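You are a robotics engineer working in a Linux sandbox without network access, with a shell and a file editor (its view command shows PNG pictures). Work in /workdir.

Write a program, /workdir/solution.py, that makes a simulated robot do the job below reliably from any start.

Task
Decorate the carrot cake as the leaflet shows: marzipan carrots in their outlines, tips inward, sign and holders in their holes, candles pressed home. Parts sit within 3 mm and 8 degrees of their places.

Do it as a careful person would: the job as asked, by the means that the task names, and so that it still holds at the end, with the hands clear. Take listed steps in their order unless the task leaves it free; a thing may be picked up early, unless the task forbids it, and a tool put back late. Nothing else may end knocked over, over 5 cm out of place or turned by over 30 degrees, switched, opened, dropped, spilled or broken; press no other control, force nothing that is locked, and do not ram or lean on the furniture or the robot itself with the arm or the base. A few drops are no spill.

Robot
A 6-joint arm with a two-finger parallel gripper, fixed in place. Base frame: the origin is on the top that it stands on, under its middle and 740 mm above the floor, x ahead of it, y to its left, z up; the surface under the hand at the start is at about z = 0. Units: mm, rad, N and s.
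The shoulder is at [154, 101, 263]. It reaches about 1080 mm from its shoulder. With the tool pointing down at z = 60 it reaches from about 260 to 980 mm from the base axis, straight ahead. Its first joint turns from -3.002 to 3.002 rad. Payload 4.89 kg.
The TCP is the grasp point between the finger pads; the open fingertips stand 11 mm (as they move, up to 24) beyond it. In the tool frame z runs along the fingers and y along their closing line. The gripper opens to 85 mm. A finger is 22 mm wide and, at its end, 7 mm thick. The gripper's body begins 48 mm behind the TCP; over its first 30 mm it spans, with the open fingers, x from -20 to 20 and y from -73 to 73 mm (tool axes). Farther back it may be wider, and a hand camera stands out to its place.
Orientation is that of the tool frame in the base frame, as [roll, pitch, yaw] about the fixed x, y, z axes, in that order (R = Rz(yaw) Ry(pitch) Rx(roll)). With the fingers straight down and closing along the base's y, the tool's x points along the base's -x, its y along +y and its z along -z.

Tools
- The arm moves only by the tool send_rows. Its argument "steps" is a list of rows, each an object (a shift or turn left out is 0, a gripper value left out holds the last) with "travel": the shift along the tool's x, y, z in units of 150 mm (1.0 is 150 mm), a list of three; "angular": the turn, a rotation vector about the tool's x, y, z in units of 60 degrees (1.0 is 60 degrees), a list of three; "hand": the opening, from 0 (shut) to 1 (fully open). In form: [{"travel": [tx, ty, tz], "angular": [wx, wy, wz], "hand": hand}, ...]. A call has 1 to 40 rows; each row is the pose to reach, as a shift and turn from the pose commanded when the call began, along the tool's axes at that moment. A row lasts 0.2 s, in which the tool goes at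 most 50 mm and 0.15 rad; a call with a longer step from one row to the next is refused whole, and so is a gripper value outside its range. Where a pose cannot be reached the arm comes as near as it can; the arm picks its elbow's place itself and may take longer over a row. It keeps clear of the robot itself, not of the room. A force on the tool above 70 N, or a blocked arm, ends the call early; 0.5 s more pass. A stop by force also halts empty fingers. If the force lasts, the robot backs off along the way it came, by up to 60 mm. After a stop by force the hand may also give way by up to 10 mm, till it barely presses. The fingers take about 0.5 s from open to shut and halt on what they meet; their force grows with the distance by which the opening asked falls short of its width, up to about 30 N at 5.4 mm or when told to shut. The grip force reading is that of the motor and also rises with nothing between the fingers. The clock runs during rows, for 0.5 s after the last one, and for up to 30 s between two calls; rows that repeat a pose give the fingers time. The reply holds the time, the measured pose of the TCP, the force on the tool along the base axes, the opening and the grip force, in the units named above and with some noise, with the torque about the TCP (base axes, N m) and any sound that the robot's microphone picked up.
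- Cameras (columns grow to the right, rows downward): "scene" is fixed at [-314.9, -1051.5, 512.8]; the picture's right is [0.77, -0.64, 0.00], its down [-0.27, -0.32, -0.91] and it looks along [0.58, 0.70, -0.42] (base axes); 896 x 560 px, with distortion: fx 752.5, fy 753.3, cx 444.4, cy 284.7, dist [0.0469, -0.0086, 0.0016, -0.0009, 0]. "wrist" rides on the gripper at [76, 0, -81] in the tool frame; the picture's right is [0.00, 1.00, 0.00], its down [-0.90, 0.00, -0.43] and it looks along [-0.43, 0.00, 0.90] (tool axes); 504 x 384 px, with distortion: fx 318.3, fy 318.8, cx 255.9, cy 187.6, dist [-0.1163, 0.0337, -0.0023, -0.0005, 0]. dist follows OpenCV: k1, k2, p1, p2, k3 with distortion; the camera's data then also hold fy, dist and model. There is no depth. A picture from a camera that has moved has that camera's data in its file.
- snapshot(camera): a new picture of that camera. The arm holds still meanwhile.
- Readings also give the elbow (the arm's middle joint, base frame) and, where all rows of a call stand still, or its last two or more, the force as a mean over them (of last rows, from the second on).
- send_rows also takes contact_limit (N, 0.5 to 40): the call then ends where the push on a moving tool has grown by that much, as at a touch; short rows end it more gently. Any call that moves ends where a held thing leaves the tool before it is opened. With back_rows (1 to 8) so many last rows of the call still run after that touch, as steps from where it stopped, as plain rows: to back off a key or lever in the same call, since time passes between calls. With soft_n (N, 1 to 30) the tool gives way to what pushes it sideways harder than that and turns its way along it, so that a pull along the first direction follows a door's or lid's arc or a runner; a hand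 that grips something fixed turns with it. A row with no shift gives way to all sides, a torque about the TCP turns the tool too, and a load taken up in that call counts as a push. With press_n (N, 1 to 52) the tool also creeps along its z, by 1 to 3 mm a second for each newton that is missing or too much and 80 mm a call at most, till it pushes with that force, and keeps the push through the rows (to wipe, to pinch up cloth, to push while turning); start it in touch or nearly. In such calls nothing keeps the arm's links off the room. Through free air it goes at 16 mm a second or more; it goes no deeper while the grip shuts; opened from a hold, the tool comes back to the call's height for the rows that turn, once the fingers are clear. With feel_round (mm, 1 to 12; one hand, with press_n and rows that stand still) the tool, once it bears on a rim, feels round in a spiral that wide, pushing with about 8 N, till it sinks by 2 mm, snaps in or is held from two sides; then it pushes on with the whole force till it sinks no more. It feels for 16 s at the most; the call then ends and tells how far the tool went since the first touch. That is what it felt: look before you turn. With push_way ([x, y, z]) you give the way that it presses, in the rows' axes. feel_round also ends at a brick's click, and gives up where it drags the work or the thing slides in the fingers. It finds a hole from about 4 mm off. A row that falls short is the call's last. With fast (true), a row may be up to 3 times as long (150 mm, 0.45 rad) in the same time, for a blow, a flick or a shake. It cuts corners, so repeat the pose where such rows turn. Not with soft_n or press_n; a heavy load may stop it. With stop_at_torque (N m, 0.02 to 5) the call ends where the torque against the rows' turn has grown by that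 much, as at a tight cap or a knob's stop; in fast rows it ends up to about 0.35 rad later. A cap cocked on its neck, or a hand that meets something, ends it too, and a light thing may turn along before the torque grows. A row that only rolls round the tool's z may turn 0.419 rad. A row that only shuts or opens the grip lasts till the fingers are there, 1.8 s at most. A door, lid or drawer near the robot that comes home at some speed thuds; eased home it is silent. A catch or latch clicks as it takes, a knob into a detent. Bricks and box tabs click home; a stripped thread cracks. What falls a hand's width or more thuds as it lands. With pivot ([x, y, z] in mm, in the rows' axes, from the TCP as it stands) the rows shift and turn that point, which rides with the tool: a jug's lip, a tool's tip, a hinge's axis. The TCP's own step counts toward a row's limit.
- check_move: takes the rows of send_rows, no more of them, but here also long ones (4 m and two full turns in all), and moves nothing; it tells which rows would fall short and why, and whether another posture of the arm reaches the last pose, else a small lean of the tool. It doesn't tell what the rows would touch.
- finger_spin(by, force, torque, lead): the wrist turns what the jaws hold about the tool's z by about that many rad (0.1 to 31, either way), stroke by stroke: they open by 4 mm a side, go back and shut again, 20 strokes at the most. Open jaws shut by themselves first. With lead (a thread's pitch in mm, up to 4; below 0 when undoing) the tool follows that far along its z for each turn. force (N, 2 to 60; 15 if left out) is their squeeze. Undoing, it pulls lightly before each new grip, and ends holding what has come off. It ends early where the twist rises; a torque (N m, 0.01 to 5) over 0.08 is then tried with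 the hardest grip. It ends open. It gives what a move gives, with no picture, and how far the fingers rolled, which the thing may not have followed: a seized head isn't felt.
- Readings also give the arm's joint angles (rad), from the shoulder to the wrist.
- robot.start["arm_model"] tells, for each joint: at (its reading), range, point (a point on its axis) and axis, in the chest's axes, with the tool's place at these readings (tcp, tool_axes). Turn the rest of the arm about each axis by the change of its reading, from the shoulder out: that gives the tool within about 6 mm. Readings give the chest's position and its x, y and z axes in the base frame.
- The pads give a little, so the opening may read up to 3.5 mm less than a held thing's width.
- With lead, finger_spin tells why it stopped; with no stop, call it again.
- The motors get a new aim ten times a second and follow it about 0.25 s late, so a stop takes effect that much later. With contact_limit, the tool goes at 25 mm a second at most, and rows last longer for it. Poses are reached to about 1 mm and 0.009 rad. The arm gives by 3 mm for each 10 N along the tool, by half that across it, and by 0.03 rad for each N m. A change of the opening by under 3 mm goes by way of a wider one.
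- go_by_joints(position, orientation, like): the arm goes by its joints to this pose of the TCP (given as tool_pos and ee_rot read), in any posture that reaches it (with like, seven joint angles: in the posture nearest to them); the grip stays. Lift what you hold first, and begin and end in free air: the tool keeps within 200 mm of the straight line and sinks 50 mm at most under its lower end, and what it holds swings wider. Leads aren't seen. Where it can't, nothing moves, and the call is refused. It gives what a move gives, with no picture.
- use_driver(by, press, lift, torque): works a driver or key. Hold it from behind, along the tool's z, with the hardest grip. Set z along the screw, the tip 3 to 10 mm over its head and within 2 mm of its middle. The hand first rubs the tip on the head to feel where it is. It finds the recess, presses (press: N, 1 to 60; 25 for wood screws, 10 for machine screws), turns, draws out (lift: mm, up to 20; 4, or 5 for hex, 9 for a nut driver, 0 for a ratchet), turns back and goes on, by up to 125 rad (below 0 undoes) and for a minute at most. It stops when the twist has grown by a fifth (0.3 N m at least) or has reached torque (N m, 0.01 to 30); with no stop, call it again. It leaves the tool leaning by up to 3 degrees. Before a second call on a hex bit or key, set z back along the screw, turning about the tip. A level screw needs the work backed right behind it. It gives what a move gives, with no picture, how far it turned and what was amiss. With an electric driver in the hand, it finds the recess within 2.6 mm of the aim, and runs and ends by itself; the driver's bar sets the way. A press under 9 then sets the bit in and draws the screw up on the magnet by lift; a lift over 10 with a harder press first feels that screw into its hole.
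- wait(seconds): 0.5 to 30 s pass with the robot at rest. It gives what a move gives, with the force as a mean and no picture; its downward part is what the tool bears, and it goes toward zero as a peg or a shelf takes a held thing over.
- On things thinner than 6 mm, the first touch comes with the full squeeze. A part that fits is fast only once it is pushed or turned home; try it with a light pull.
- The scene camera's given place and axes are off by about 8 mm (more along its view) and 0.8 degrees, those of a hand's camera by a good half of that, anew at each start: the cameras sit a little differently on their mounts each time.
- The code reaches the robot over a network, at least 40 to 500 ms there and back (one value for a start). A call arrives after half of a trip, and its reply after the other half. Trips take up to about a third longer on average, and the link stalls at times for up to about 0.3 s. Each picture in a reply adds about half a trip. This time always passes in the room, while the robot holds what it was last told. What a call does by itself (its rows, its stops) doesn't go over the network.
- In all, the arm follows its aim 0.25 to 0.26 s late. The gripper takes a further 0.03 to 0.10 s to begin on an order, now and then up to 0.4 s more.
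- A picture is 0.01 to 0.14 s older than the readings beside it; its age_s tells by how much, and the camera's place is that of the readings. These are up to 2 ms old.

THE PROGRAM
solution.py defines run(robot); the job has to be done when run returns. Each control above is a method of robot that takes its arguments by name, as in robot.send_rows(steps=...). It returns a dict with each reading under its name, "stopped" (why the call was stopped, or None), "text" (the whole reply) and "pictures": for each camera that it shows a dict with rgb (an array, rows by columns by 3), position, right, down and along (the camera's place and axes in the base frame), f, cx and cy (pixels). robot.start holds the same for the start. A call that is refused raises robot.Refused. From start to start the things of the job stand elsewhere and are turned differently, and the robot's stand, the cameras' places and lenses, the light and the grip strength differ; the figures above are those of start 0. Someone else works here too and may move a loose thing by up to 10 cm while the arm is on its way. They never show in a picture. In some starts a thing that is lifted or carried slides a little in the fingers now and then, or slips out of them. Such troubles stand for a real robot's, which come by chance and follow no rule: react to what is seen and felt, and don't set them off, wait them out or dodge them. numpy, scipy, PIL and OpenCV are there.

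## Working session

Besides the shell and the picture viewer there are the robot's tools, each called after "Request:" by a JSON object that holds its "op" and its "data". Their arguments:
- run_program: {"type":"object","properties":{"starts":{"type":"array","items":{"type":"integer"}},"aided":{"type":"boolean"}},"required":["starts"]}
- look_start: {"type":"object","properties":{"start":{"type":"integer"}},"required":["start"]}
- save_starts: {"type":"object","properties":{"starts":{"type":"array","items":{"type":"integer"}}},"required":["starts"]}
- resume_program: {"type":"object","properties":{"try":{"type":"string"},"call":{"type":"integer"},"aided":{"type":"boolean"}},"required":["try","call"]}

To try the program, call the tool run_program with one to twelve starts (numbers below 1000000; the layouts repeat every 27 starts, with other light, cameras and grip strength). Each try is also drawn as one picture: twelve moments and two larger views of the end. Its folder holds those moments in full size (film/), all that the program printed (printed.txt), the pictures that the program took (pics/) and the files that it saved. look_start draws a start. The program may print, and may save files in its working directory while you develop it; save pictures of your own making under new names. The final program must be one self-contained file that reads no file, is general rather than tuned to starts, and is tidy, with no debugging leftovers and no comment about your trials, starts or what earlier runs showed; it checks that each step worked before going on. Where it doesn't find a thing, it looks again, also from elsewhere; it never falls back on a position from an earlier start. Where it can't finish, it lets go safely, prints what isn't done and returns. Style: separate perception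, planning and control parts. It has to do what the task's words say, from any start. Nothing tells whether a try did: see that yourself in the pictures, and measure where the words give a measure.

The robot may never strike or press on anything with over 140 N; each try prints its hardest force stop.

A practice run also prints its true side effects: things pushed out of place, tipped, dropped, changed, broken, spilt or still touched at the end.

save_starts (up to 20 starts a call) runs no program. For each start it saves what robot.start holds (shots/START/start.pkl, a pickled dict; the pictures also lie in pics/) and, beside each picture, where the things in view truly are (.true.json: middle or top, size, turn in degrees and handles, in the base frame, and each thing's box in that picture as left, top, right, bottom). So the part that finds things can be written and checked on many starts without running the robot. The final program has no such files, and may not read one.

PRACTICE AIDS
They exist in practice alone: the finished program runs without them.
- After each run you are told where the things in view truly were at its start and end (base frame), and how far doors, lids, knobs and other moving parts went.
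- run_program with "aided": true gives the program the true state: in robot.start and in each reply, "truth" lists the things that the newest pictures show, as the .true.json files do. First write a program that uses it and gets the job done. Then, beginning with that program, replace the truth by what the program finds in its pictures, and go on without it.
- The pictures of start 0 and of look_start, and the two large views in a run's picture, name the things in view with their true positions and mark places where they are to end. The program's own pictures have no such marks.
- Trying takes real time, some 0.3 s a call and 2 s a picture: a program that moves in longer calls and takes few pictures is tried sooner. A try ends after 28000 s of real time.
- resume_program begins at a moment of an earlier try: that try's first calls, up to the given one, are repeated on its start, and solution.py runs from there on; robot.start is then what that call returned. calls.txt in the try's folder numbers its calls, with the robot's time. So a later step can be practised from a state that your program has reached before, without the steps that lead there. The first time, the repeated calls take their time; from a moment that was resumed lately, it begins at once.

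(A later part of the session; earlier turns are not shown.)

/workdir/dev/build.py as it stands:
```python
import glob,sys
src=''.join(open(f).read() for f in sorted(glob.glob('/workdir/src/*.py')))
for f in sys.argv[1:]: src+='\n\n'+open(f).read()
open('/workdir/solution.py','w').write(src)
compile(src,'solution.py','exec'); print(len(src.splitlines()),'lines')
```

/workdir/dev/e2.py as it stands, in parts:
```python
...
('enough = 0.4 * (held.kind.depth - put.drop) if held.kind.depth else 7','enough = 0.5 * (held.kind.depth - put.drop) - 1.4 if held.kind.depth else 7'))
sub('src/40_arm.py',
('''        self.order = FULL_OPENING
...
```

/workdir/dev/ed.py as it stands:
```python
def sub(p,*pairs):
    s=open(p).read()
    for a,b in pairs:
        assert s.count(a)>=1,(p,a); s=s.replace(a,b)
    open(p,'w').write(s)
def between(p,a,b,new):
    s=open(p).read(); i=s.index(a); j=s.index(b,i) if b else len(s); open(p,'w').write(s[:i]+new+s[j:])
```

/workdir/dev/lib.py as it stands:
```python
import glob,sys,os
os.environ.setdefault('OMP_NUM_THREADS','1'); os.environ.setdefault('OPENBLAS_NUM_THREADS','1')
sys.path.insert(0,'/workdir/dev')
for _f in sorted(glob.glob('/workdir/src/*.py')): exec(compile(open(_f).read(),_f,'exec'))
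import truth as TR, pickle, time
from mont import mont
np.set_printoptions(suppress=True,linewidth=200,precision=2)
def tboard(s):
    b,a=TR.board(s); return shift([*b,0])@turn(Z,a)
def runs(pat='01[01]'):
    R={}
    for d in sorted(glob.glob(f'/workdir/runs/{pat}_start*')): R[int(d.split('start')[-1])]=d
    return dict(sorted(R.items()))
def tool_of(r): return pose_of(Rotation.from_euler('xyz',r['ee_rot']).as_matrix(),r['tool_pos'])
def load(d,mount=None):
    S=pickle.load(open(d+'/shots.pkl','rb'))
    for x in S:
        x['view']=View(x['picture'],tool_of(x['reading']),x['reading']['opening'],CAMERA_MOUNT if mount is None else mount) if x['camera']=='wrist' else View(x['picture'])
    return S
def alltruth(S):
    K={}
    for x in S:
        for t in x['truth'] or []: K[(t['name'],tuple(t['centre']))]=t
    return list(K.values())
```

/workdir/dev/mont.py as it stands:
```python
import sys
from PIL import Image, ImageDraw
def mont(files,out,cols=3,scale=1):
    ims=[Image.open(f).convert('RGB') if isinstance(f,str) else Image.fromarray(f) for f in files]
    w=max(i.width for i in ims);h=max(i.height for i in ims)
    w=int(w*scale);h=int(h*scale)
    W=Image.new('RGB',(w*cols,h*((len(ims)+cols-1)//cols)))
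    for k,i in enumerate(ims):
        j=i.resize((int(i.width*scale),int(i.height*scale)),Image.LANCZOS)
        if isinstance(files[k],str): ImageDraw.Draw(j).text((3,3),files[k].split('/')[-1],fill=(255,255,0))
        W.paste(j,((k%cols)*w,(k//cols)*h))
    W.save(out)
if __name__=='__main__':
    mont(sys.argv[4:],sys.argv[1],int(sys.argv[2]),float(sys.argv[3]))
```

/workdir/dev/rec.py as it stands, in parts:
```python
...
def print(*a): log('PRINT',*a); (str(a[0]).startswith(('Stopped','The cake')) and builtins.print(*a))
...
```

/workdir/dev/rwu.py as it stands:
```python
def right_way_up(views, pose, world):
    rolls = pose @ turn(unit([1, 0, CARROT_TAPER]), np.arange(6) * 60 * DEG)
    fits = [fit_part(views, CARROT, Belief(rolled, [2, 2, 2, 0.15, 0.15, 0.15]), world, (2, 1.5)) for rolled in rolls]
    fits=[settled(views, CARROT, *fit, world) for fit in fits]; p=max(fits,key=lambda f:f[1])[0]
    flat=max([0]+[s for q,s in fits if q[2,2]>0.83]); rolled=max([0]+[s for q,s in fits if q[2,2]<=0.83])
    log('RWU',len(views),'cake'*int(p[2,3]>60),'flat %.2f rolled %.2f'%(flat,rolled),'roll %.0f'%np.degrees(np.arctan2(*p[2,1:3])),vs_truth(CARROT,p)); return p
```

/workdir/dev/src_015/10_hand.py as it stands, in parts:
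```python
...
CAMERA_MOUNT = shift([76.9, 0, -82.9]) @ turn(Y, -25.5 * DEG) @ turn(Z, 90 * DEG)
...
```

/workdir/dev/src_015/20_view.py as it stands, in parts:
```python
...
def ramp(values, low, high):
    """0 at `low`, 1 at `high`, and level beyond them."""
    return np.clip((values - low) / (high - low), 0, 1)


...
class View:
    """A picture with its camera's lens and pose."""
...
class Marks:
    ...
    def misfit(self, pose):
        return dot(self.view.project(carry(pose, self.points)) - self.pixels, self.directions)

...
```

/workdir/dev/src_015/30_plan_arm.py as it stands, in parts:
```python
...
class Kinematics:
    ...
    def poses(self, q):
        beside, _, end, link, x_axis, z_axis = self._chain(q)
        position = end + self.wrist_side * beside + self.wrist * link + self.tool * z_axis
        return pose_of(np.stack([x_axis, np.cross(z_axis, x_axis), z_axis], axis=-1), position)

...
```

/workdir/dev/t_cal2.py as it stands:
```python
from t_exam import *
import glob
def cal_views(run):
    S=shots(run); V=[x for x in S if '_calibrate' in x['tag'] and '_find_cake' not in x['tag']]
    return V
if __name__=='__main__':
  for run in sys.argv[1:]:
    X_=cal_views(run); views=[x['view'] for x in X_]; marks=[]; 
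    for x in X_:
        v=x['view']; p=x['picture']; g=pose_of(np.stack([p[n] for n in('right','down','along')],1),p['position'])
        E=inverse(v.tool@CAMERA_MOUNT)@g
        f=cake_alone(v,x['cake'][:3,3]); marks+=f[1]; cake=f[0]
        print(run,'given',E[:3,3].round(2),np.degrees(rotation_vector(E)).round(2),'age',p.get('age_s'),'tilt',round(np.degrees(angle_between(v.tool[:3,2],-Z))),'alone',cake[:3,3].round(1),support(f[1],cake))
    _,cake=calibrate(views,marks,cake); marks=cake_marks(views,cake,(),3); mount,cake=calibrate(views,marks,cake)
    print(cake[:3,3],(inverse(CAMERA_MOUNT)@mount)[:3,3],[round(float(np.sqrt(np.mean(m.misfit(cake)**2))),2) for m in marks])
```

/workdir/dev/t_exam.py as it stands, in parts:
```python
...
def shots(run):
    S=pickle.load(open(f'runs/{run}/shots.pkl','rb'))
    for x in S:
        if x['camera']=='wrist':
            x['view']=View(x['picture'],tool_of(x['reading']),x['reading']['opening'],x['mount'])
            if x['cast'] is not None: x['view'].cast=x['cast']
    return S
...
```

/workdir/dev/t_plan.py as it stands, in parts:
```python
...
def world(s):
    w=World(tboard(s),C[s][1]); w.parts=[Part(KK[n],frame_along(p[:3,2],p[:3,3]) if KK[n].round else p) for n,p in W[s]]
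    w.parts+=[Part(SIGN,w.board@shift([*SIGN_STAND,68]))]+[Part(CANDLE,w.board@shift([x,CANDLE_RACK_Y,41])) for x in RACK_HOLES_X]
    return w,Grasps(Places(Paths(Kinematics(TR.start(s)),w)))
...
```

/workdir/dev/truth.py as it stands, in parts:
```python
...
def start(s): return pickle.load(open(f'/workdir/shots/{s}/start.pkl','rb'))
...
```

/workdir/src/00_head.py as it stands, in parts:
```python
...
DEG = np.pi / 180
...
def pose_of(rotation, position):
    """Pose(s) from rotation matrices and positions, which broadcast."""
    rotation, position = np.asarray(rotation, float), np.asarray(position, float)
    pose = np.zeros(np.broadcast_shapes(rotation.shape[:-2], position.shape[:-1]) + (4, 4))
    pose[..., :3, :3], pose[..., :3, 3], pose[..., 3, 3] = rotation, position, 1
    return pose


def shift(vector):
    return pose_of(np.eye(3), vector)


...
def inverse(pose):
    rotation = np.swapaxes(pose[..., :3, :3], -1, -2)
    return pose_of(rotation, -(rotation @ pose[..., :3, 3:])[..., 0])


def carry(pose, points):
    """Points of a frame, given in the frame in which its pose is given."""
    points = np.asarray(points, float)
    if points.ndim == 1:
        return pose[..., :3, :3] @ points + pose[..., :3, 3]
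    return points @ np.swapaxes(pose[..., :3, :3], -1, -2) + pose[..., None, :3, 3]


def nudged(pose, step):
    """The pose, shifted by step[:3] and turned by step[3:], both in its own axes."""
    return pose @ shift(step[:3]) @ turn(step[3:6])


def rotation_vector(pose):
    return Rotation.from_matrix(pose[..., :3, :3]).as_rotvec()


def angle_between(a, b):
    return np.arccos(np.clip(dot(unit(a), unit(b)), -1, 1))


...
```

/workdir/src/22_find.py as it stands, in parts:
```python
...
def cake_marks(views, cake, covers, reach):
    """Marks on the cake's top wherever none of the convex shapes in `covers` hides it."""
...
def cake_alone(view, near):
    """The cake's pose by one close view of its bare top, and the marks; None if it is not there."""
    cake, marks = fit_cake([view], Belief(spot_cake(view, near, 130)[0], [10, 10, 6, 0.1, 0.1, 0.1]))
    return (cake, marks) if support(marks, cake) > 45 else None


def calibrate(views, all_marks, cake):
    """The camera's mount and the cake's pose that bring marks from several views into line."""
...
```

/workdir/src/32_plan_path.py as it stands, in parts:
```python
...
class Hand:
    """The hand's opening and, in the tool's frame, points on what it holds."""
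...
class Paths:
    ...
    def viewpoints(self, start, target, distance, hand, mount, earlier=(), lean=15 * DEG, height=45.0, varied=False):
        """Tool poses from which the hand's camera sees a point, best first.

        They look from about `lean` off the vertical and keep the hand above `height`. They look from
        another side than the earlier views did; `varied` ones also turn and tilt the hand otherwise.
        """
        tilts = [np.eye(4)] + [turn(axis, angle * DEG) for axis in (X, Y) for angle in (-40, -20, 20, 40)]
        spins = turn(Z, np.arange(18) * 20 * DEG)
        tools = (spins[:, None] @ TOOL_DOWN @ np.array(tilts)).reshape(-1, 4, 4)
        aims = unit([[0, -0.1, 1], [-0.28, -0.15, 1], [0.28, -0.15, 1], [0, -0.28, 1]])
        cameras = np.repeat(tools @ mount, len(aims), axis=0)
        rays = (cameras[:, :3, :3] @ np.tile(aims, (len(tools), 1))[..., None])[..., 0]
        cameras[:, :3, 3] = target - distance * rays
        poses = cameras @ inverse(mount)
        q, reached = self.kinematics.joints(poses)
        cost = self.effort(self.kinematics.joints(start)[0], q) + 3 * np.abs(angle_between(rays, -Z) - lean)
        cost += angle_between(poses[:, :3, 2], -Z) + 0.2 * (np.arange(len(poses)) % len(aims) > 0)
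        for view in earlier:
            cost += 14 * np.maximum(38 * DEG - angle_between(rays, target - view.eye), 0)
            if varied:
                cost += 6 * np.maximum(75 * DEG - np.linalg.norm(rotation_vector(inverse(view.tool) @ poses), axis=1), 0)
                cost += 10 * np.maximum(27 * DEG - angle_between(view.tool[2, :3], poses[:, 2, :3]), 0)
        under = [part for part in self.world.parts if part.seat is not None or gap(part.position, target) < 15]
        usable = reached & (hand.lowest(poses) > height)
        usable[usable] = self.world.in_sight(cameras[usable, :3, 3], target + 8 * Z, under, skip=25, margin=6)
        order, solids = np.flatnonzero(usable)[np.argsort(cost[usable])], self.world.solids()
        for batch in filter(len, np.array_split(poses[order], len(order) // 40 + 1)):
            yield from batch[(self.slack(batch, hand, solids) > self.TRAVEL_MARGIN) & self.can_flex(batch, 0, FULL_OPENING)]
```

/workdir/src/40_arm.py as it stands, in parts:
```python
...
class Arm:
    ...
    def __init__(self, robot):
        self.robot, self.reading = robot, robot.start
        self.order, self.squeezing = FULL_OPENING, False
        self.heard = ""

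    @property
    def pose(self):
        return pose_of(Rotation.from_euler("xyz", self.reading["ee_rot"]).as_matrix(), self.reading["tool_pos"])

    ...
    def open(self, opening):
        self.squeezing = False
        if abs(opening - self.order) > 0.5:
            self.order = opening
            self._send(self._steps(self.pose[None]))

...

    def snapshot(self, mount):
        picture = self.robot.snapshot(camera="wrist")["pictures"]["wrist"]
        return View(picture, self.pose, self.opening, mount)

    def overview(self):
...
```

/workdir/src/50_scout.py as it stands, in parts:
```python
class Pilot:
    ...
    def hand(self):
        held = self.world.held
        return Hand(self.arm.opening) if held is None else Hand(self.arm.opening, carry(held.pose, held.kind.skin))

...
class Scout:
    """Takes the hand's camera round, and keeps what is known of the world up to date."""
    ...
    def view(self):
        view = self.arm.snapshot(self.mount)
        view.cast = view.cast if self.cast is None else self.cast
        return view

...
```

```bash
cd /workdir; cat > dev/t_cal4.py <<'E'
from t_cal2 import *
import lib
np.set_printoptions(precision=2,suppress=True,linewidth=200)
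def given(p): return pose_of(Rotation.from_matrix(np.stack([p[n] for n in('right','down','along')],1)).as_matrix(),p['position'])
for run in sys.argv[1:]:
    S=[y for y in shots(run) if y['camera']=='wrist']; X_=[x for x in S if '_calibrate' in x['tag'] and '_find_cake' not in x['tag']]
    D=np.array([(given(x['picture'])-x['view'].tool@CAMERA_MOUNT)[:3,3] for x in S]); off=np.median(D,0); dev=np.linalg.norm(D-off,axis=1)
    A=np.array([np.degrees(rotation_vector(given(x['picture'])@inverse(x['view'].tool@CAMERA_MOUNT))) for x in S])
    line=f"{run} off {off} sd {D.std(0)} rot {A.mean(0)} {A.std(0)} >0.6: {(dev>0.6).sum()}/{len(S)} max {dev.max():.2f}"
    for mode in (0,1,2):
        views=[]; marks=[]
        for x in X_:
            T0=tool_of(x['reading']); T1=shift(-off)@given(x['picture'])@inverse(CAMERA_MOUNT)
            T=T0 if mode==0 else T1 if mode==1 else nudged(T0,0.5*np.r_[(inverse(T0)@T1)[:3,3],rotation_vector(inverse(T0)@T1)])
            v=View(x['picture'],T,x['reading']['opening'],CAMERA_MOUNT); v.cast=x['view'].cast; f=cake_alone(v,X_[-1]['cake'][:3,3])
            if f: marks+=f[1]; cake=f[0]; views.append(v)
        _,cake=calibrate(views,marks,cake); marks=cake_marks(views,cake,(),3); mount,cake=calibrate(views,marks,cake)
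        line+=f" | z{cake[2,3]:.1f} r{np.sqrt(np.mean([np.mean(m.misfit(cake)**2) for m in marks])):.2f}"
    print(line,flush=True)
E
./py dev/t_cal4.py 033_start49 033_start44 033_start48 033_start1 033_start101 033_start42 033_start50 033_start51 033_start52 032_start12 032_start4 031_start10| cut -c1-230; ./py - <<'E'
import pickle
S=pickle.load(open('runs/033_start49/shots.pkl','rb')); p=S[1]['picture']; print({k:v for k,v in p.items() if k!='rgb'}); print(S[1]['reading']['tool_pos'],S[1]['reading']['ee_rot'])
E
```

```text
033_start49 off [-0.71 -1.12  0.  ] sd [0.19 0.21 0.18] rot [ 0.01 -0.   -0.03] [0.04 0.04 0.05] >0.6: 13/361 max 1.21 | z79.1 r0.52 | z78.7 r0.22 | z79.1 r0.25
033_start44 off [ 0.15 -1.79 -0.05] sd [0.17 0.19 0.18] rot [ 0.14 -0.07  0.02] [0.03 0.04 0.04] >0.6: 2/120 max 0.96 | z78.6 r0.27 | z78.6 r0.28 | z78.6 r0.27
033_start48 off [ 1.29 -1.15 -0.07] sd [0.18 0.18 0.17] rot [0.01 0.09 0.03] [0.04 0.04 0.05] >0.6: 1/132 max 0.72 | z78.9 r0.21 | z78.8 r0.23 | z78.8 r0.19
033_start1 off [ 1.11 -1.04 -0.01] sd [0.19 0.19 0.16] rot [-0.01 -0.01  0.05] [0.04 0.04 0.05] >0.6: 4/115 max 0.75 | z78.6 r0.20 | z78.7 r0.20 | z78.7 r0.19
033_start101 off [ 0.2   1.71 -0.04] sd [0.17 0.19 0.14] rot [-0.01  0.05 -0.06] [0.04 0.03 0.05] >0.6: 1/138 max 0.66 | z78.6 r0.15 | z78.5 r0.15 | z78.6 r0.13
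033_start42 off [-0.13 -1.46 -0.15] sd [0.22 0.23 0.18] rot [-0.02 -0.07  0.04] [0.04 0.04 0.04] >0.6: 5/109 max 0.67 | z78.9 r0.25 | z78.7 r0.25 | z78.8 r0.24
033_start50 off [-0.55  1.68 -0.05] sd [0.19 0.17 0.15] rot [ 0.15 -0.01 -0.04] [0.04 0.04 0.05] >0.6: 1/112 max 1.01 | z78.9 r0.29 | z78.6 r0.24 | z78.7 r0.20
033_start51 off [ 1.65  0.51 -0.02] sd [0.19 0.18 0.19] rot [ 0.06 -0.02 -0.08] [0.04 0.04 0.04] >0.6: 3/119 max 0.97 | z78.8 r0.12 | z78.5 r0.25 | z78.7 r0.16
033_start52 off [-1.39  0.91 -0.05] sd [0.2  0.2  0.17] rot [0.02 0.02 0.01] [0.05 0.04 0.05] >0.6: 7/147 max 0.78 | z79.0 r0.17 | z78.7 r0.20 | z78.8 r0.16
032_start12 off [-0.84 -1.98 -0.05] sd [0.19 0.18 0.19] rot [-0.02  0.12  0.06] [0.04 0.05 0.05] >0.6: 5/138 max 0.77 | z76.0 r0.18 | z76.5 r0.16 | z76.2 r0.16
032_start4 off [-1.31 -0.88 -0.05] sd [0.16 0.18 0.18] rot [ 0.    0.02 -0.05] [0.04 0.04 0.04] >0.6: 0/115 max 0.59 | z78.9 r0.24 | z78.9 r0.14 | z78.9 r0.17
031_start10 off [-0.08  1.8  -0.03] sd [0.17 0.16 0.15] rot [ 0.02 -0.04 -0.03] [0.04 0.04 0.04] >0.6: 0/87 max 0.49 | z76.5 r0.22 | z76.6 r0.22 | z76.5 r0.20
{'position': array([452.3, -99.9, 267.1]), 'right': array([ 0.3412,  0.94  , -0.001 ]), 'down': array([ 0.8487, -0.3076,  0.4303]), 'along': array([ 0.4041, -0.1477, -0.9026]), 'f': 318.3, 'cx': 255.9, 'cy': 187.6, 'fy': 318.8, 'dist': array([-0.1163,  0.0337, -0.0023, -0.0005,  0.    ]), 'model': 'radial', 'age_s': 0.05}
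[524.3, -125.0, 184.3] [-3.14, -0.002, 2.794]
```

```bash
cd /workdir; ./py - <<'E'
from ed import *
sub('src/40_arm.py',
("""        self.heard = ""

    @property
    def pose(self):""","""        self.heard = ""
        self.camera_biases = [self._camera_bias(robot.start["pictures"]["wrist"])]

    @property
    def pose(self):"""),
("""    def snapshot(self, mount):
        picture = self.robot.snapshot(camera="wrist")["pictures"]["wrist"]
        return View(picture, self.pose, self.opening, mount)
""","""    def _camera_bias(self, picture):
        return picture["position"] - carry(self.pose, CAMERA_MOUNT[:3, 3])

    def snapshot(self, mount):
        \"\"\"A view from the hand. The place given with it tells how far the arm has settled since its last reading.\"\"\"
        picture = self.robot.snapshot(camera="wrist")["pictures"]["wrist"]
        self.camera_biases.append(self._camera_bias(picture))
        creep = self.camera_biases[-1] - np.median(self.camera_biases, axis=0)
        trust = 0.5 + 0.5 * ramp(np.linalg.norm(creep), 0.4, 0.7)
        return View(picture, shift(trust * creep) @ self.pose, self.opening, mount)
"""))
E
cat > dev/t_cal5.py <<'E'
from t_cal2 import *
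np.set_printoptions(precision=2,suppress=True,linewidth=200)
for run in sys.argv[1:]:
    S=[y for y in shots(run) if y['camera']=='wrist']; B=[]; views=[]; marks=[]
    st=S[30]; B=[st['picture']['position']-carry(tool_of(st['reading']),CAMERA_MOUNT[:3,3])]
    for x in S[:12]:
        T=tool_of(x['reading']); B.append(x['picture']['position']-carry(T,CAMERA_MOUNT[:3,3])); c=B[-1]-np.median(B,0); T=shift((0.5+0.5*ramp(np.linalg.norm(c),.4,.7))*c)@T
        if '_calibrate' in x['tag'] and '_find_cake' not in x['tag']:
            v=View(x['picture'],T,x['reading']['opening'],CAMERA_MOUNT); v.cast=x['view'].cast; f=cake_alone(v,x['cake'][:3,3])
            if f: marks+=f[1]; cake=f[0]; views.append(v)
    _,cake=calibrate(views,marks,cake); marks=cake_marks(views,cake,(),3); mount,cake=calibrate(views,marks,cake)
    print(run,f" z{cake[2,3]:.1f} r{np.sqrt(np.mean([np.mean(m.misfit(cake)**2) for m in marks])):.2f}",cake[:2,3],np.degrees(rotation_vector(cake)),flush=True)
E
./py dev/t_cal5.py 033_start49 033_start44 033_start48 033_start1 033_start42 033_start50 033_start51 032_start12 032_start4
cat > dev/t_cal6.py <<'E'
from t_plan import *
for s in sorted(W):
    w,G=world(s); P=G.paths; w.parts=[]; T=P.kinematics.poses(P.HOME); views=[]; out=[]
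    class V: pass
    for d,l in Scout.CALIBRATION_VIEWS:
        p=next(P.viewpoints(T,w.cake[:3,3],d,Hand(85),CAMERA_MOUNT,earlier=views,lean=l*DEG,height=115,varied=True),None)
        if p is None: out.append(None); continue
        v=V(); v.tool=T=p; v.camera=p@CAMERA_MOUNT; v.eye=v.camera[:3,3]; views.append(v)
        out.append((int(round(np.degrees(np.arcsin(p[2,0])))),int(round(np.degrees(np.arcsin(p[2,1])))),int(np.degrees(angle_between(v.eye-w.cake[:3,3],Z)))))
    print(s,out)
E
./py dev/t_cal6.py
```

```text
033_start49  z79.1 r0.25 [ 482.28 -111.63] [-0.07 -0.01 44.78]
033_start44  z78.6 r0.27 [ 207.16 -404.78] [  0.     0.11 -83.96]
033_start48  z78.8 r0.21 [ 428.51 -251.8 ] [  0.04  -0.09 -49.08]
033_start1  z78.6 r0.21 [ 262.17 -469.86] [-0.1   0.11 -0.08]
033_start42  z79.0 r0.32 [ 482.27 -182.19] [-0.    0.17 44.98]
033_start50  z78.7 r0.21 [ 282.25 -477.96] [  0.04  -0.06 -79.87]
033_start51  z78.7 r0.15 [ 480.07 -312.03] [  0.01   0.01 -89.91]
032_start12  z76.2 r0.16 [ 529.87 -134.56] [ -5.    -4.19 -79.56]
032_start4  z78.9 r0.22 [ 516.98 -171.77] [-0.03 -0.   49.01]
0 [(0, 0, 9), (0, 40, 28), (0, -40, 43), (-40, 0, 59), (0, -20, 39)]
1 [(0, 0, 9), (0, 40, 28), (0, -40, 43), (-40, 0, 59), (0, -20, 39)]
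2 [(0, 0, 9), (0, 40, 28), (0, -40, 43), (-40, 0, 59), (40, 0, 30)]
3 [(0, 0, 9), (0, 40, 28), (0, -40, 43), (-40, 0, 59), (0, -20, 39)]
5 [(0, 0, 9), (0, -40, 28), (0, 40, 43), (-40, 0, 49), (0, -20, 39)]
6 [(0, 0, 9), (0, 40, 28), (0, -40, 43), (-40, 0, 59), (0, -20, 39)]
8 [(0, 0, 9), (0, -40, 28), (0, 40, 43), (-40, 0, 49), (0, -20, 39)]
9 [(0, 0, 9), (0, 40, 28), (0, -40, 43), (-40, 0, 59), (40, 0, 27)]
10 [(0, 0, 9), (0, 40, 28), (0, -40, 43), (-40, 0, 59), (40, 0, 30)]
11 [(0, 0, 9), (0, 40, 28), (0, -40, 43), (-40, 0, 49), (0, -20, 39)]
12 [(0, 0, 9), (0, 40, 28), (0, -40, 43), (-40, 0, 59), (0, -20, 39)]
13 [(0, 0, 9), (-20, 0, 39), (0, 40, 43), (0, -40, 28), (-40, 0, 58)]
14 [(0, 0, 9), (0, -40, 28), (0, 40, 43), (-40, 0, 49), (0, -20, 39)]
18 [(0, 0, 9), (0, -40, 28), (0, 40, 43), (-40, 0, 49), (0, -20, 39)]
19 [(0, 0, 9), (0, 40, 28), (0, -40, 43), (-40, 0, 59), (0, -20, 39)]
20 [(0, 0, 9), (0, 40, 28), (0, -40, 43), (-40, 0, 59), (0, -20, 39)]
```

```bash
cd /workdir; ./py - <<'E'
from ed import *
sub('src/32_plan_path.py',
("cost += 10 * np.maximum(27 * DEG - angle_between(view.tool[2, :3], poses[:, 2, :3]), 0)","cost += 4 * (angle_between(view.tool[2, :3], poses[:, 2, :3]) < 10 * DEG)"))
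E
./py dev/t_cal6.py
```

```text
0 [(0, 0, 9), (-20, 0, 39), (0, 20, 27), (-40, 0, 49), (0, -40, 43)]
1 [(0, 0, 9), (-20, 0, 39), (0, 20, 27), (-40, 0, 49), (0, -40, 43)]
2 [(0, 0, 9), (-20, 0, 39), (0, 20, 27), (-40, 0, 49), (0, -40, 43)]
3 [(0, 0, 9), (-20, 0, 39), (0, 20, 27), (-40, 0, 49), (0, -40, 43)]
5 [(0, 0, 9), (-20, 0, 39), (0, 20, 27), (-40, 0, 49), (0, -40, 43)]
6 [(0, 0, 9), (-20, 0, 39), (0, 20, 27), (-40, 0, 49), (0, -40, 43)]
8 [(0, 0, 9), (-20, 0, 39), (0, 20, 27), (-40, 0, 49), (0, -40, 43)]
9 [(0, 0, 9), (-20, 0, 39), (0, 20, 27), (-40, 0, 49), (0, -40, 43)]
10 [(0, 0, 9), (-20, 0, 39), (0, 20, 27), (-40, 0, 49), (0, -40, 43)]
11 [(0, 0, 9), (-20, 0, 39), (0, 20, 27), (-40, 0, 49), (0, -40, 43)]
12 [(0, 0, 9), (-20, 0, 39), (0, 20, 27), (-40, 0, 49), (0, -40, 43)]
13 [(0, 0, 9), (-20, 0, 39), (0, 20, 27), (-40, 0, 49), (0, -40, 43)]
14 [(0, 0, 9), (-20, 0, 39), (0, 20, 27), (-40, 0, 49), (0, -40, 43)]
18 [(0, 0, 9), (-20, 0, 39), (0, 20, 27), (-40, 0, 49), (0, -40, 43)]
19 [(0, 0, 9), (-20, 0, 39), (0, 20, 27), (-40, 0, 49), (0, -40, 40)]
20 [(0, 0, 9), (-20, 0, 39), (0, 20, 27), (-40, 0, 49), (0, -40, 43)]
```

```bash
cd /workdir; ./py dev/build.py dev/rec.py dev/rwu.py
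```

```text
2686 lines
```

Request:
{"op": "run_program", "data": {"starts": [45,49,54,56,59,35,37,40,46,80], "aided": true}}

```text
start 45: the program ran to its end; ended at 1184 s after 696 calls; force stops 0; side effects: none; picture: runs/034_start45/film.png
truly, at the start (base frame, mm): carrot cake middle [312.0, -420.0, 46.0], turned -90.0 degrees; candle holder middle [167.0, -516.0, 18.0], turned -107.0 degrees; candle holder middle [406.0, -606.0, 18.0], turned -104.0 degrees; candle holder middle [335.0, -289.0, 18.0], turned 93.0 degrees; candle holder middle [445.0, -647.0, 18.0], turned 124.0 degrees; marzipan carrot middle [154.0, -229.0, 7.0], turned 89.0 degrees; marzipan carrot middle [440.0, -233.0, 17.0], turned 92.0 degrees; marzipan carrot middle [182.0, -278.0, 17.0], turned 172.0 degrees; birthday sign middle [409.0, -240.0, 48.0], turned -90.0 degrees; birthday candle middle [207.0, -630.0, 41.0], turned 90.0 degrees; birthday candle middle [262.0, -630.0, 41.0], turned 90.0 degrees; birthday candle middle [317.0, -630.0, 41.0], turned 90.0 degrees; birthday candle middle [372.0, -630.0, 41.0], turned 90.0 degrees; cake board middle [312.0, -420.0, 16.0], turned -90.0 degrees; leaflet middle [572.0, -420.0, 133.0], turned -90.0 degrees
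truly, at the end (base frame, mm): carrot cake middle [312.0, -420.0, 46.0], turned -90.0 degrees; candle holder middle [274.0, -382.0, 77.0], turned -13.0 degrees; candle holder middle [275.0, -458.0, 77.0], turned 134.0 degrees; candle holder middle [351.0, -382.0, 77.0], turned -145.0 degrees; candle holder middle [350.0, -459.0, 77.0], turned -138.0 degrees; marzipan carrot middle [312.0, -376.0, 85.0], turned 91.0 degrees; marzipan carrot middle [312.0, -464.0, 85.0], turned -91.0 degrees; marzipan carrot middle [268.0, -420.0, 85.0], turned 179.0 degrees; birthday sign middle [377.0, -420.0, 92.0], turned -90.0 degrees; birthday candle middle [274.0, -382.0, 115.0], turned 107.0 degrees; birthday candle middle [275.0, -458.0, 115.0], turned 89.0 degrees; birthday candle middle [350.0, -459.0, 115.0], turned 89.0 degrees; birthday candle middle [351.0, -382.0, 115.0], turned 104.0 degrees; cake board middle [312.0, -420.0, 16.0], turned -90.0 degrees; leaflet middle [572.0, -420.0, 133.0], turned -90.0 degrees
The cake is decorated.

start 49: the program ran to its end; ended at 1121 s after 661 calls; force stops 0; side effects: none; picture: runs/034_start49/film.png
truly, at the start (base frame, mm): carrot cake middle [482.0, -112.0, 46.0], turned -45.0 degrees; candle holder middle [405.0, -329.0, 8.0], turned -178.0 degrees; candle holder middle [486.0, -451.0, 8.0], turned -162.0 degrees; candle holder middle [761.0, -155.0, 17.0], turned 29.0 degrees; candle holder middle [690.0, -314.0, 8.0], turned -69.0 degrees; marzipan carrot middle [248.0, -73.0, 17.0], turned 122.0 degrees; marzipan carrot middle [315.0, -195.0, 7.0], turned 141.0 degrees; marzipan carrot middle [393.0, 40.0, 17.0], turned -12.0 degrees; birthday sign middle [423.0, 84.0, 48.0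], turned -45.0 degrees; birthday candle middle [556.0, -334.0, 41.0], turned 135.0 degrees; birthday candle middle [595.0, -296.0, 41.0], turned 135.0 degrees; birthday candle middle [634.0, -257.0, 41.0], turned 135.0 degrees; birthday candle middle [673.0, -218.0, 41.0], turned 135.0 degrees; leaflet middle [666.0, 72.0, 133.0], turned -45.0 degrees; cake board middle [482.0, -112.0, 16.0], turned -45.0 degrees
truly, at the end (base frame, mm): carrot cake middle [482.0, -112.0, 46.0], turned -45.0 degrees; candle holder middle [482.0, -165.0, 77.0], turned 167.0 degrees; candle holder middle [429.0, -112.0, 77.0], turned -91.0 degrees; candle holder middle [537.0, -111.0, 77.0], turned -147.0 degrees; candle holder middle [482.0, -57.0, 77.0], turned -59.0 degrees; marzipan carrot middle [450.0, -81.0, 85.0], turned 135.0 degrees; marzipan carrot middle [451.0, -143.0, 85.0], turned -136.0 degrees; marzipan carrot middle [514.0, -143.0, 85.0], turned -45.0 degrees; birthday sign middle [527.0, -67.0, 92.0], turned -45.0 degrees; birthday candle middle [429.0, -112.0, 115.0], turned 137.0 degrees; birthday candle middle [482.0, -165.0, 115.0], turned 135.0 degrees; birthday candle middle [482.0, -57.0, 115.0], turned 135.0 degrees; birthday candle middle [537.0, -111.0, 115.0], turned 133.0 degrees; cake board middle [482.0, -112.0, 16.0], turned -45.0 degrees; leaflet middle [666.0, 72.0, 133.0], turned -45.0 degrees
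The cake is decorated.

start 54: the program ran to its end; ended at 1049 s after 642 calls; force stops 0; side effects: none; picture: runs/034_start54/film.png
truly, at the start (base frame, mm): carrot cake middle [212.0, -470.0, 46.0], turned -90.0 degrees; candle holder middle [-37.0, -366.0, 8.0], turned 68.0 degrees; candle holder middle [-14.0, -423.0, 17.0], turned 20.0 degrees; candle holder middle [330.0, -646.0, 18.0], turned 18.0 degrees; candle holder middle [73.0, -492.0, 18.0], turned 50.0 degrees; marzipan carrot middle [73.0, -430.0, 17.0], turned -79.0 degrees; marzipan carrot middle [220.0, -300.0, 17.0], turned -173.0 degrees; marzipan carrot middle [357.0, -175.0, 7.0], turned -18.0 degrees; birthday sign middle [309.0, -290.0, 48.0], turned -90.0 degrees; birthday candle middle [107.0, -680.0, 41.0], turned 90.0 degrees; birthday candle middle [162.0, -680.0, 41.0], turned 90.0 degrees; birthday candle middle [217.0, -680.0, 41.0], turned 90.0 degrees; birthday candle middle [272.0, -680.0, 41.0], turned 90.0 degrees; cake board middle [212.0, -470.0, 16.0], turned -90.0 degrees; leaflet middle [472.0, -470.0, 133.0], turned -90.0 degrees
truly, at the end (base frame, mm): carrot cake middle [212.0, -470.0, 46.0], turned -90.0 degrees; candle holder middle [174.0, -431.0, 77.0], turned 107.0 degrees; candle holder middle [250.0, -432.0, 77.0], turned -167.0 degrees; candle holder middle [250.0, -508.0, 77.0], turned -137.0 degrees; candle holder middle [174.0, -508.0, 77.0], turned 139.0 degrees; marzipan carrot middle [213.0, -516.0, 85.0], turned -90.0 degrees; marzipan carrot middle [168.0, -470.0, 85.0], turned 179.0 degrees; marzipan carrot middle [212.0, -427.0, 85.0], turned 90.0 degrees; birthday sign middle [278.0, -470.0, 92.0], turned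 -90.0 degrees; birthday candle middle [174.0, -431.0, 115.0], turned 88.0 degrees; birthday candle middle [174.0, -508.0, 115.0], turned 91.0 degrees; birthday candle middle [250.0, -432.0, 115.0], turned 87.0 degrees; birthday candle middle [250.0, -508.0, 115.0], turned 93.0 degrees; leaflet middle [472.0, -470.0, 133.0], turned -90.0 degrees; cake board middle [212.0, -470.0, 16.0], turned -90.0 degrees
The cake is decorated.

start 56: the program ran to its end; ended at 1006 s after 639 calls; force stops 0; side effects: none; picture: runs/034_start56/film.png
truly, at the start (base frame, mm): carrot cake middle [266.0, -412.0, 46.0], turned 12.0 degrees; candle holder middle [339.0, -701.0, 17.0], turned 180.0 degrees; candle holder middle [152.0, -462.0, 17.0], turned -58.0 degrees; candle holder middle [451.0, -560.0, 18.0], turned 168.0 degrees; candle holder middle [434.0, -456.0, 18.0], turned -84.0 degrees; marzipan carrot middle [186.0, -214.0, 17.0], turned 172.0 degrees; marzipan carrot middle [396.0, -138.0, 7.0], turned -5.0 degrees; marzipan carrot middle [301.0, -214.0, 17.0], turned 47.0 degrees; birthday sign middle [409.0, -240.0, 48.0], turned -90.0 degrees; birthday candle middle [207.0, -630.0, 41.0], turned 90.0 degrees; birthday candle middle [262.0, -630.0, 41.0], turned 90.0 degrees; birthday candle middle [317.0, -630.0, 41.0], turned 90.0 degrees; birthday candle middle [372.0, -630.0, 41.0], turned 90.0 degrees; leaflet middle [572.0, -420.0, 133.0], turned -90.0 degrees; cake board middle [312.0, -420.0, 16.0], turned -90.0 degrees
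truly, at the end (base frame, mm): carrot cake middle [267.0, -412.0, 46.0], turned 12.0 degrees; candle holder middle [222.0, -383.0, 77.0], turned 165.0 degrees; candle holder middle [312.0, -442.0, 77.0], turned 156.0 degrees; candle holder middle [296.0, -367.0, 77.0], turned -166.0 degrees; candle holder middle [237.0, -457.0, 77.0], turned 144.0 degrees; marzipan carrot middle [223.0, -422.0, 85.0], turned -168.0 degrees; marzipan carrot middle [275.0, -455.0, 85.0], turned -78.0 degrees; marzipan carrot middle [311.0, -404.0, 85.0], turned 12.0 degrees; birthday sign middle [254.0, -350.0, 92.0], turned 12.0 degrees; birthday candle middle [222.0, -383.0, 115.0], turned 73.0 degrees; birthday candle middle [312.0, -442.0, 115.0], turned 119.0 degrees; birthday candle middle [296.0, -367.0, 115.0], turned 86.0 degrees; birthday candle middle [237.0, -457.0, 115.0], turned 83.0 degrees; cake board middle [313.0, -420.0, 16.0], turned -90.0 degrees; leaflet middle [572.0, -420.0, 133.0], turned -90.0 degrees
The cake is decorated.

start 59: the program ran to its end; ended at 1279 s after 809 calls; force stops 0; side effects: none; picture: runs/034_start59/film.png
truly, at the start (base frame, mm): carrot cake middle [312.0, -420.0, 46.0], turned -90.0 degrees; candle holder middle [383.0, -799.0, 8.0], turned -152.0 degrees; candle holder middle [153.0, -564.0, 8.0], turned -7.0 degrees; candle holder middle [101.0, -544.0, 8.0], turned 125.0 degrees; candle holder middle [263.0, -532.0, 18.0], turned 1.0 degrees; marzipan carrot middle [320.0, -178.0, 13.0], turned 138.0 degrees; marzipan carrot middle [401.0, -102.0, 7.0], turned 165.0 degrees; marzipan carrot middle [171.0, -363.0, 17.0], turned -17.0 degrees; birthday sign middle [409.0, -240.0, 48.0],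 turned -90.0 degrees; birthday candle middle [207.0, -630.0, 41.0], turned 90.0 degrees; birthday candle middle [262.0, -630.0, 41.0], turned 90.0 degrees; birthday candle middle [317.0, -630.0, 41.0], turned 90.0 degrees; birthday candle middle [372.0, -630.0, 41.0], turned 90.0 degrees; leaflet middle [572.0, -420.0, 133.0], turned -90.0 degrees
truly, at the end (base frame, mm): carrot cake middle [312.0, -420.0, 46.0], turned -90.0 degrees; candle holder middle [351.0, -459.0, 77.0], turned -135.0 degrees; candle holder middle [275.0, -382.0, 77.0], turned 81.0 degrees; candle holder middle [351.0, -382.0, 77.0], turned -165.0 degrees; candle holder middle [274.0, -459.0, 77.0], turned -124.0 degrees; marzipan carrot middle [313.0, -465.0, 85.0], turned -90.0 degrees; marzipan carrot middle [268.0, -420.0, 85.0], turned -180.0 degrees; marzipan carrot middle [313.0, -375.0, 85.0], turned 89.0 degrees; birthday sign middle [376.0, -420.0, 92.0], turned -90.0 degrees; birthday candle middle [274.0, -459.0, 115.0], turned 92.0 degrees; birthday candle middle [351.0, -382.0, 115.0], turned 105.0 degrees; birthday candle middle [351.0, -459.0, 115.0], turned 105.0 degrees; birthday candle middle [275.0, -382.0, 115.0], turned 92.0 degrees; cake board middle [312.0, -420.0, 16.0], turned -90.0 degrees; leaflet middle [572.0, -420.0, 133.0], turned -90.0 degrees
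The cake is decorated.

start 35: the program ran to its end; ended at 765 s after 418 calls; force stops 0; side effects: none; picture: runs/034_start35/film.png
truly, at the start (base frame, mm): carrot cake middle [485.0, -191.0, 46.0], turned 97.0 degrees; candle holder middle [404.0, -399.0, 18.0], turned 24.0 degrees; candle holder middle [254.0, -445.0, 19.0], turned -72.0 degrees; candle holder middle [197.0, -313.0, 17.0], turned 155.0 degrees; candle holder middle [161.0, -315.0, 8.0], turned -111.0 degrees; marzipan carrot middle [777.0, -400.0, 7.0], turned -73.0 degrees; marzipan carrot middle [660.0, -154.0, 7.0], turned 1.0 degrees; marzipan carrot middle [724.0, -240.0, 7.0], turned -92.0 degrees; birthday sign middle [660.0, -409.0, 48.0], turned -180.0 degrees; birthday candle middle [270.0, -207.0, 41.0], turned 0.0 degrees; birthday candle middle [270.0, -262.0, 41.0], turned 0.0 degrees; birthday candle middle [270.0, -317.0, 41.0], turned 0.0 degrees; birthday candle middle [270.0, -372.0, 41.0], turned 0.0 degrees; leaflet middle [480.0, -572.0, 133.0], turned 180.0 degrees; cake board middle [480.0, -312.0, 16.0], turned -180.0 degrees
truly, at the end (base frame, mm): carrot cake middle [485.0, -191.0, 46.0], turned 97.0 degrees; candle holder middle [404.0, -399.0, 18.0], turned 24.0 degrees; candle holder middle [254.0, -445.0, 19.0], turned -72.0 degrees; candle holder middle [197.0, -313.0, 17.0], turned 155.0 degrees; candle holder middle [161.0, -315.0, 8.0], turned -111.0 degrees; marzipan carrot middle [781.0, -486.0, 7.0], turned -76.0 degrees; marzipan carrot middle [529.0, -185.0, 85.0], turned 6.0 degrees; marzipan carrot middle [490.0, -236.0, 85.0], turned -84.0 degrees; birthday sign middle [660.0, -409.0, 48.0], turned 180.0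 degrees; birthday candle middle [270.0, -207.0, 41.0], turned 0.0 degrees; birthday candle middle [270.0, -262.0, 41.0], turned 0.0 degrees; birthday candle middle [270.0, -317.0, 41.0], turned 0.0 degrees; birthday candle middle [270.0, -372.0, 41.0], turned 0.0 degrees; cake board middle [480.0, -312.0, 16.0], turned 180.0 degrees; leaflet middle [480.0, -572.0, 133.0], turned 180.0 degrees
Stopped: no further carrot is to be seen. Not on the cake: carrot, holder, holder, holder, holder, sign, candle, candle, candle, candle.

start 37: the program ran to its end; ended at 2714 s after 1715 calls; force stops 0; side effects: none; picture: runs/034_start37/film.png
truly, at the start (base frame, mm): carrot cake middle [140.0, -344.0, 44.0], turned 98.0 degrees; candle holder middle [363.0, -636.0, 17.0], turned -29.0 degrees; candle holder middle [422.0, -581.0, 18.0], turned 151.0 degrees; candle holder middle [368.0, -427.0, 18.0], turned -180.0 degrees; candle holder middle [311.0, -312.0, 18.0], turned 0.0 degrees; marzipan carrot middle [422.0, -349.0, 17.0], turned 42.0 degrees; marzipan carrot middle [330.0, -467.0, 17.0], turned 115.0 degrees; marzipan carrot middle [390.0, -281.0, 17.0], turned -48.0 degrees; birthday sign middle [409.0, -190.0, 48.0], turned -90.0 degrees; birthday candle middle [207.0, -580.0, 41.0], turned 90.0 degrees; birthday candle middle [262.0, -580.0, 41.0], turned 90.0 degrees; birthday candle middle [317.0, -580.0, 41.0], turned 90.0 degrees; birthday candle middle [372.0, -580.0, 41.0], turned 90.0 degrees; leaflet middle [572.0, -370.0, 133.0], turned -90.0 degrees; cake board middle [312.0, -370.0, 16.0], turned -90.0 degrees
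truly, at the end (base frame, mm): carrot cake middle [134.0, -345.0, 43.0], turned 98.0 degrees; candle holder middle [162.0, -301.0, 77.0], turned -55.0 degrees; candle holder middle [87.0, -312.0, 69.0], turned -167.0 degrees; candle holder middle [98.0, -388.0, 71.0], turned 144.0 degrees; candle holder middle [173.0, -377.0, 78.0], turned -125.0 degrees; marzipan carrot middle [136.0, -390.0, 82.0], turned -82.0 degrees; marzipan carrot middle [172.0, -338.0, 86.0], turned 10.0 degrees; marzipan carrot middle [122.0, -301.0, 81.0], turned 100.0 degrees; birthday sign middle [342.0, -705.0, 2.0], turned 148.0 degrees; birthday candle middle [94.0, -388.0, 109.0], turned 38.0 degrees; birthday candle middle [83.0, -312.0, 108.0], turned 83.0 degrees; birthday candle middle [169.0, -377.0, 117.0], turned 67.0 degrees; birthday candle middle [372.0, -580.0, 41.0], turned 90.0 degrees; cake board middle [312.0, -370.0, 16.0], turned -90.0 degrees
Stopped: it has taken too many tries. Not on the cake: sign, candle.

start 40: the program ran to its end; ended at 1318 s after 884 calls; force stops 0; side effects: none; picture: runs/034_start40/film.png
truly, at the start (base frame, mm): carrot cake middle [560.0, 119.0, 46.0], turned -135.0 degrees; candle holder middle [310.0, -22.0, 17.0], turned -128.0 degrees; candle holder middle [474.0, 237.0, 18.0], turned -157.0 degrees; candle holder middle [194.0, 62.0, 8.0], turned 122.0 degrees; marzipan carrot middle [777.0, 282.0, 7.0], turned 55.0 degrees; marzipan carrot middle [507.0, 415.0, 7.0], turned 84.0 degrees; marzipan carrot middle [595.0, 294.0, 17.0], turned 84.0 degrees; birthday sign middle [756.0, 178.0, 48.0], turned -135.0 degrees; birthday candle middle [337.0, 44.0, 41.0], turned 45.0 degrees; birthday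 candle middle [376.0, 6.0, 41.0], turned 45.0 degrees; birthday candle middle [415.0, -33.0, 41.0], turned 45.0 degrees; birthday candle middle [454.0, -72.0, 41.0], turned 45.0 degrees
truly, at the end (base frame, mm): carrot cake middle [560.0, 119.0, 46.0], turned -135.0 degrees; candle holder middle [506.0, 118.0, 77.0], turned 93.0 degrees; candle holder middle [560.0, 172.0, 77.0], turned -122.0 degrees; candle holder middle [561.0, 65.0, 77.0], turned -97.0 degrees; candle holder middle [614.0, 119.0, 77.0], turned -159.0 degrees; marzipan carrot middle [528.0, 150.0, 85.0], turned 135.0 degrees; marzipan carrot middle [529.0, 87.0, 85.0], turned -136.0 degrees; marzipan carrot middle [592.0, 150.0, 85.0], turned 46.0 degrees; birthday sign middle [605.0, 74.0, 92.0], turned -135.0 degrees; birthday candle middle [560.0, 172.0, 115.0], turned 64.0 degrees; birthday candle middle [506.0, 118.0, 115.0], turned 61.0 degrees; birthday candle middle [561.0, 65.0, 115.0], turned 75.0 degrees; birthday candle middle [614.0, 119.0, 115.0], turned 75.0 degrees; cake board middle [560.0, 119.0, 16.0], turned -135.0 degrees; leaflet middle [744.0, -65.0, 133.0], turned -135.0 degrees
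The cake is decorated.

start 46: the program ran to its end; ended at 1617 s after 912 calls; force stops 0; side effects: none; picture: runs/034_start46/film.png
truly, at the start (base frame, mm): carrot cake middle [212.0, -420.0, 46.0], turned -90.0 degrees; candle holder middle [63.0, -760.0, 8.0], turned 166.0 degrees; candle holder middle [287.0, -771.0, 8.0], turned 166.0 degrees; candle holder middle [353.0, -670.0, 17.0], turned -137.0 degrees; candle holder middle [105.0, -676.0, 8.0], turned -98.0 degrees; marzipan carrot middle [-17.0, -423.0, 7.0], turned -52.0 degrees; marzipan carrot middle [351.0, -164.0, 7.0], turned -33.0 degrees; marzipan carrot middle [162.0, -147.0, 7.0], turned -18.0 degrees; birthday sign middle [309.0, -240.0, 48.0], turned -90.0 degrees; birthday candle middle [107.0, -630.0, 41.0], turned 90.0 degrees; birthday candle middle [162.0, -630.0, 41.0], turned 90.0 degrees; birthday candle middle [217.0, -630.0, 41.0], turned 90.0 degrees; birthday candle middle [272.0, -630.0, 41.0], turned 90.0 degrees; leaflet middle [474.0, -435.0, 133.0], turned -91.0 degrees; cake board middle [212.0, -420.0, 16.0], turned -90.0 degrees
truly, at the end (base frame, mm): carrot cake middle [212.0, -420.0, 46.0], turned -90.0 degrees; candle holder middle [174.0, -459.0, 77.0], turned 88.0 degrees; candle holder middle [250.0, -382.0, 77.0], turned 100.0 degrees; candle holder middle [174.0, -382.0, 77.0], turned -44.0 degrees; candle holder middle [251.0, -458.0, 77.0], turned -48.0 degrees; marzipan carrot middle [212.0, -463.0, 85.0], turned -90.0 degrees; marzipan carrot middle [168.0, -420.0, 85.0], turned 178.0 degrees; marzipan carrot middle [212.0, -377.0, 85.0], turned 91.0 degrees; birthday sign middle [275.0, -420.0, 92.0], turned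 -90.0 degrees; birthday candle middle [174.0, -382.0, 115.0], turned 88.0 degrees; birthday candle middle [251.0, -458.0, 115.0], turned 107.0 degrees; birthday candle middle [174.0, -459.0, 115.0], turned 90.0 degrees; birthday candle middle [250.0, -382.0, 115.0], turned 105.0 degrees; cake board middle [212.0, -420.0, 16.0], turned -90.0 degrees; leaflet middle [474.0, -435.0, 133.0], turned -91.0 degrees
The cake is decorated.

start 80: the program ran to its end; ended at 1279 s after 775 calls; force stops 0; side effects: none; picture: runs/034_start80/film.png
truly, at the start (base frame, mm): carrot cake middle [262.0, -470.0, 46.0], turned -90.0 degrees; candle holder middle [126.0, -660.0, 18.0], turned -157.0 degrees; candle holder middle [122.0, -699.0, 18.0], turned 101.0 degrees; candle holder middle [98.0, -594.0, 17.0], turned -101.0 degrees; candle holder middle [331.0, -725.0, 8.0], turned 111.0 degrees; marzipan carrot middle [101.0, -312.0, 7.0], turned -91.0 degrees; marzipan carrot middle [220.0, -290.0, 17.0], turned -82.0 degrees; marzipan carrot middle [121.0, -410.0, 17.0], turned 108.0 degrees; birthday sign middle [359.0, -290.0, 48.0], turned -90.0 degrees; birthday candle middle [157.0, -680.0, 41.0], turned 90.0 degrees; birthday candle middle [212.0, -680.0, 41.0], turned 90.0 degrees; birthday candle middle [267.0, -680.0, 41.0], turned 90.0 degrees; birthday candle middle [322.0, -680.0, 41.0], turned 90.0 degrees; cake board middle [262.0, -470.0, 16.0], turned -90.0 degrees; leaflet middle [522.0, -470.0, 133.0], turned -90.0 degrees
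truly, at the end (base frame, mm): carrot cake middle [263.0, -470.0, 46.0], turned -90.0 degrees; candle holder middle [300.0, -432.0, 77.0], turned -135.0 degrees; candle holder middle [301.0, -509.0, 77.0], turned -141.0 degrees; candle holder middle [224.0, -508.0, 77.0], turned 85.0 degrees; candle holder middle [224.0, -432.0, 77.0], turned 63.0 degrees; marzipan carrot middle [218.0, -471.0, 85.0], turned -180.0 degrees; marzipan carrot middle [262.0, -514.0, 85.0], turned -91.0 degrees; marzipan carrot middle [263.0, -425.0, 85.0], turned 91.0 degrees; birthday sign middle [328.0, -471.0, 92.0], turned -90.0 degrees; birthday candle middle [224.0, -432.0, 115.0], turned 104.0 degrees; birthday candle middle [224.0, -508.0, 115.0], turned 90.0 degrees; birthday candle middle [301.0, -509.0, 115.0], turned 91.0 degrees; birthday candle middle [300.0, -432.0, 115.0], turned 118.0 degrees; cake board middle [263.0, -470.0, 16.0], turned -90.0 degrees; leaflet middle [522.0, -470.0, 133.0], turned -90.0 degrees
The cake is decorated.
```

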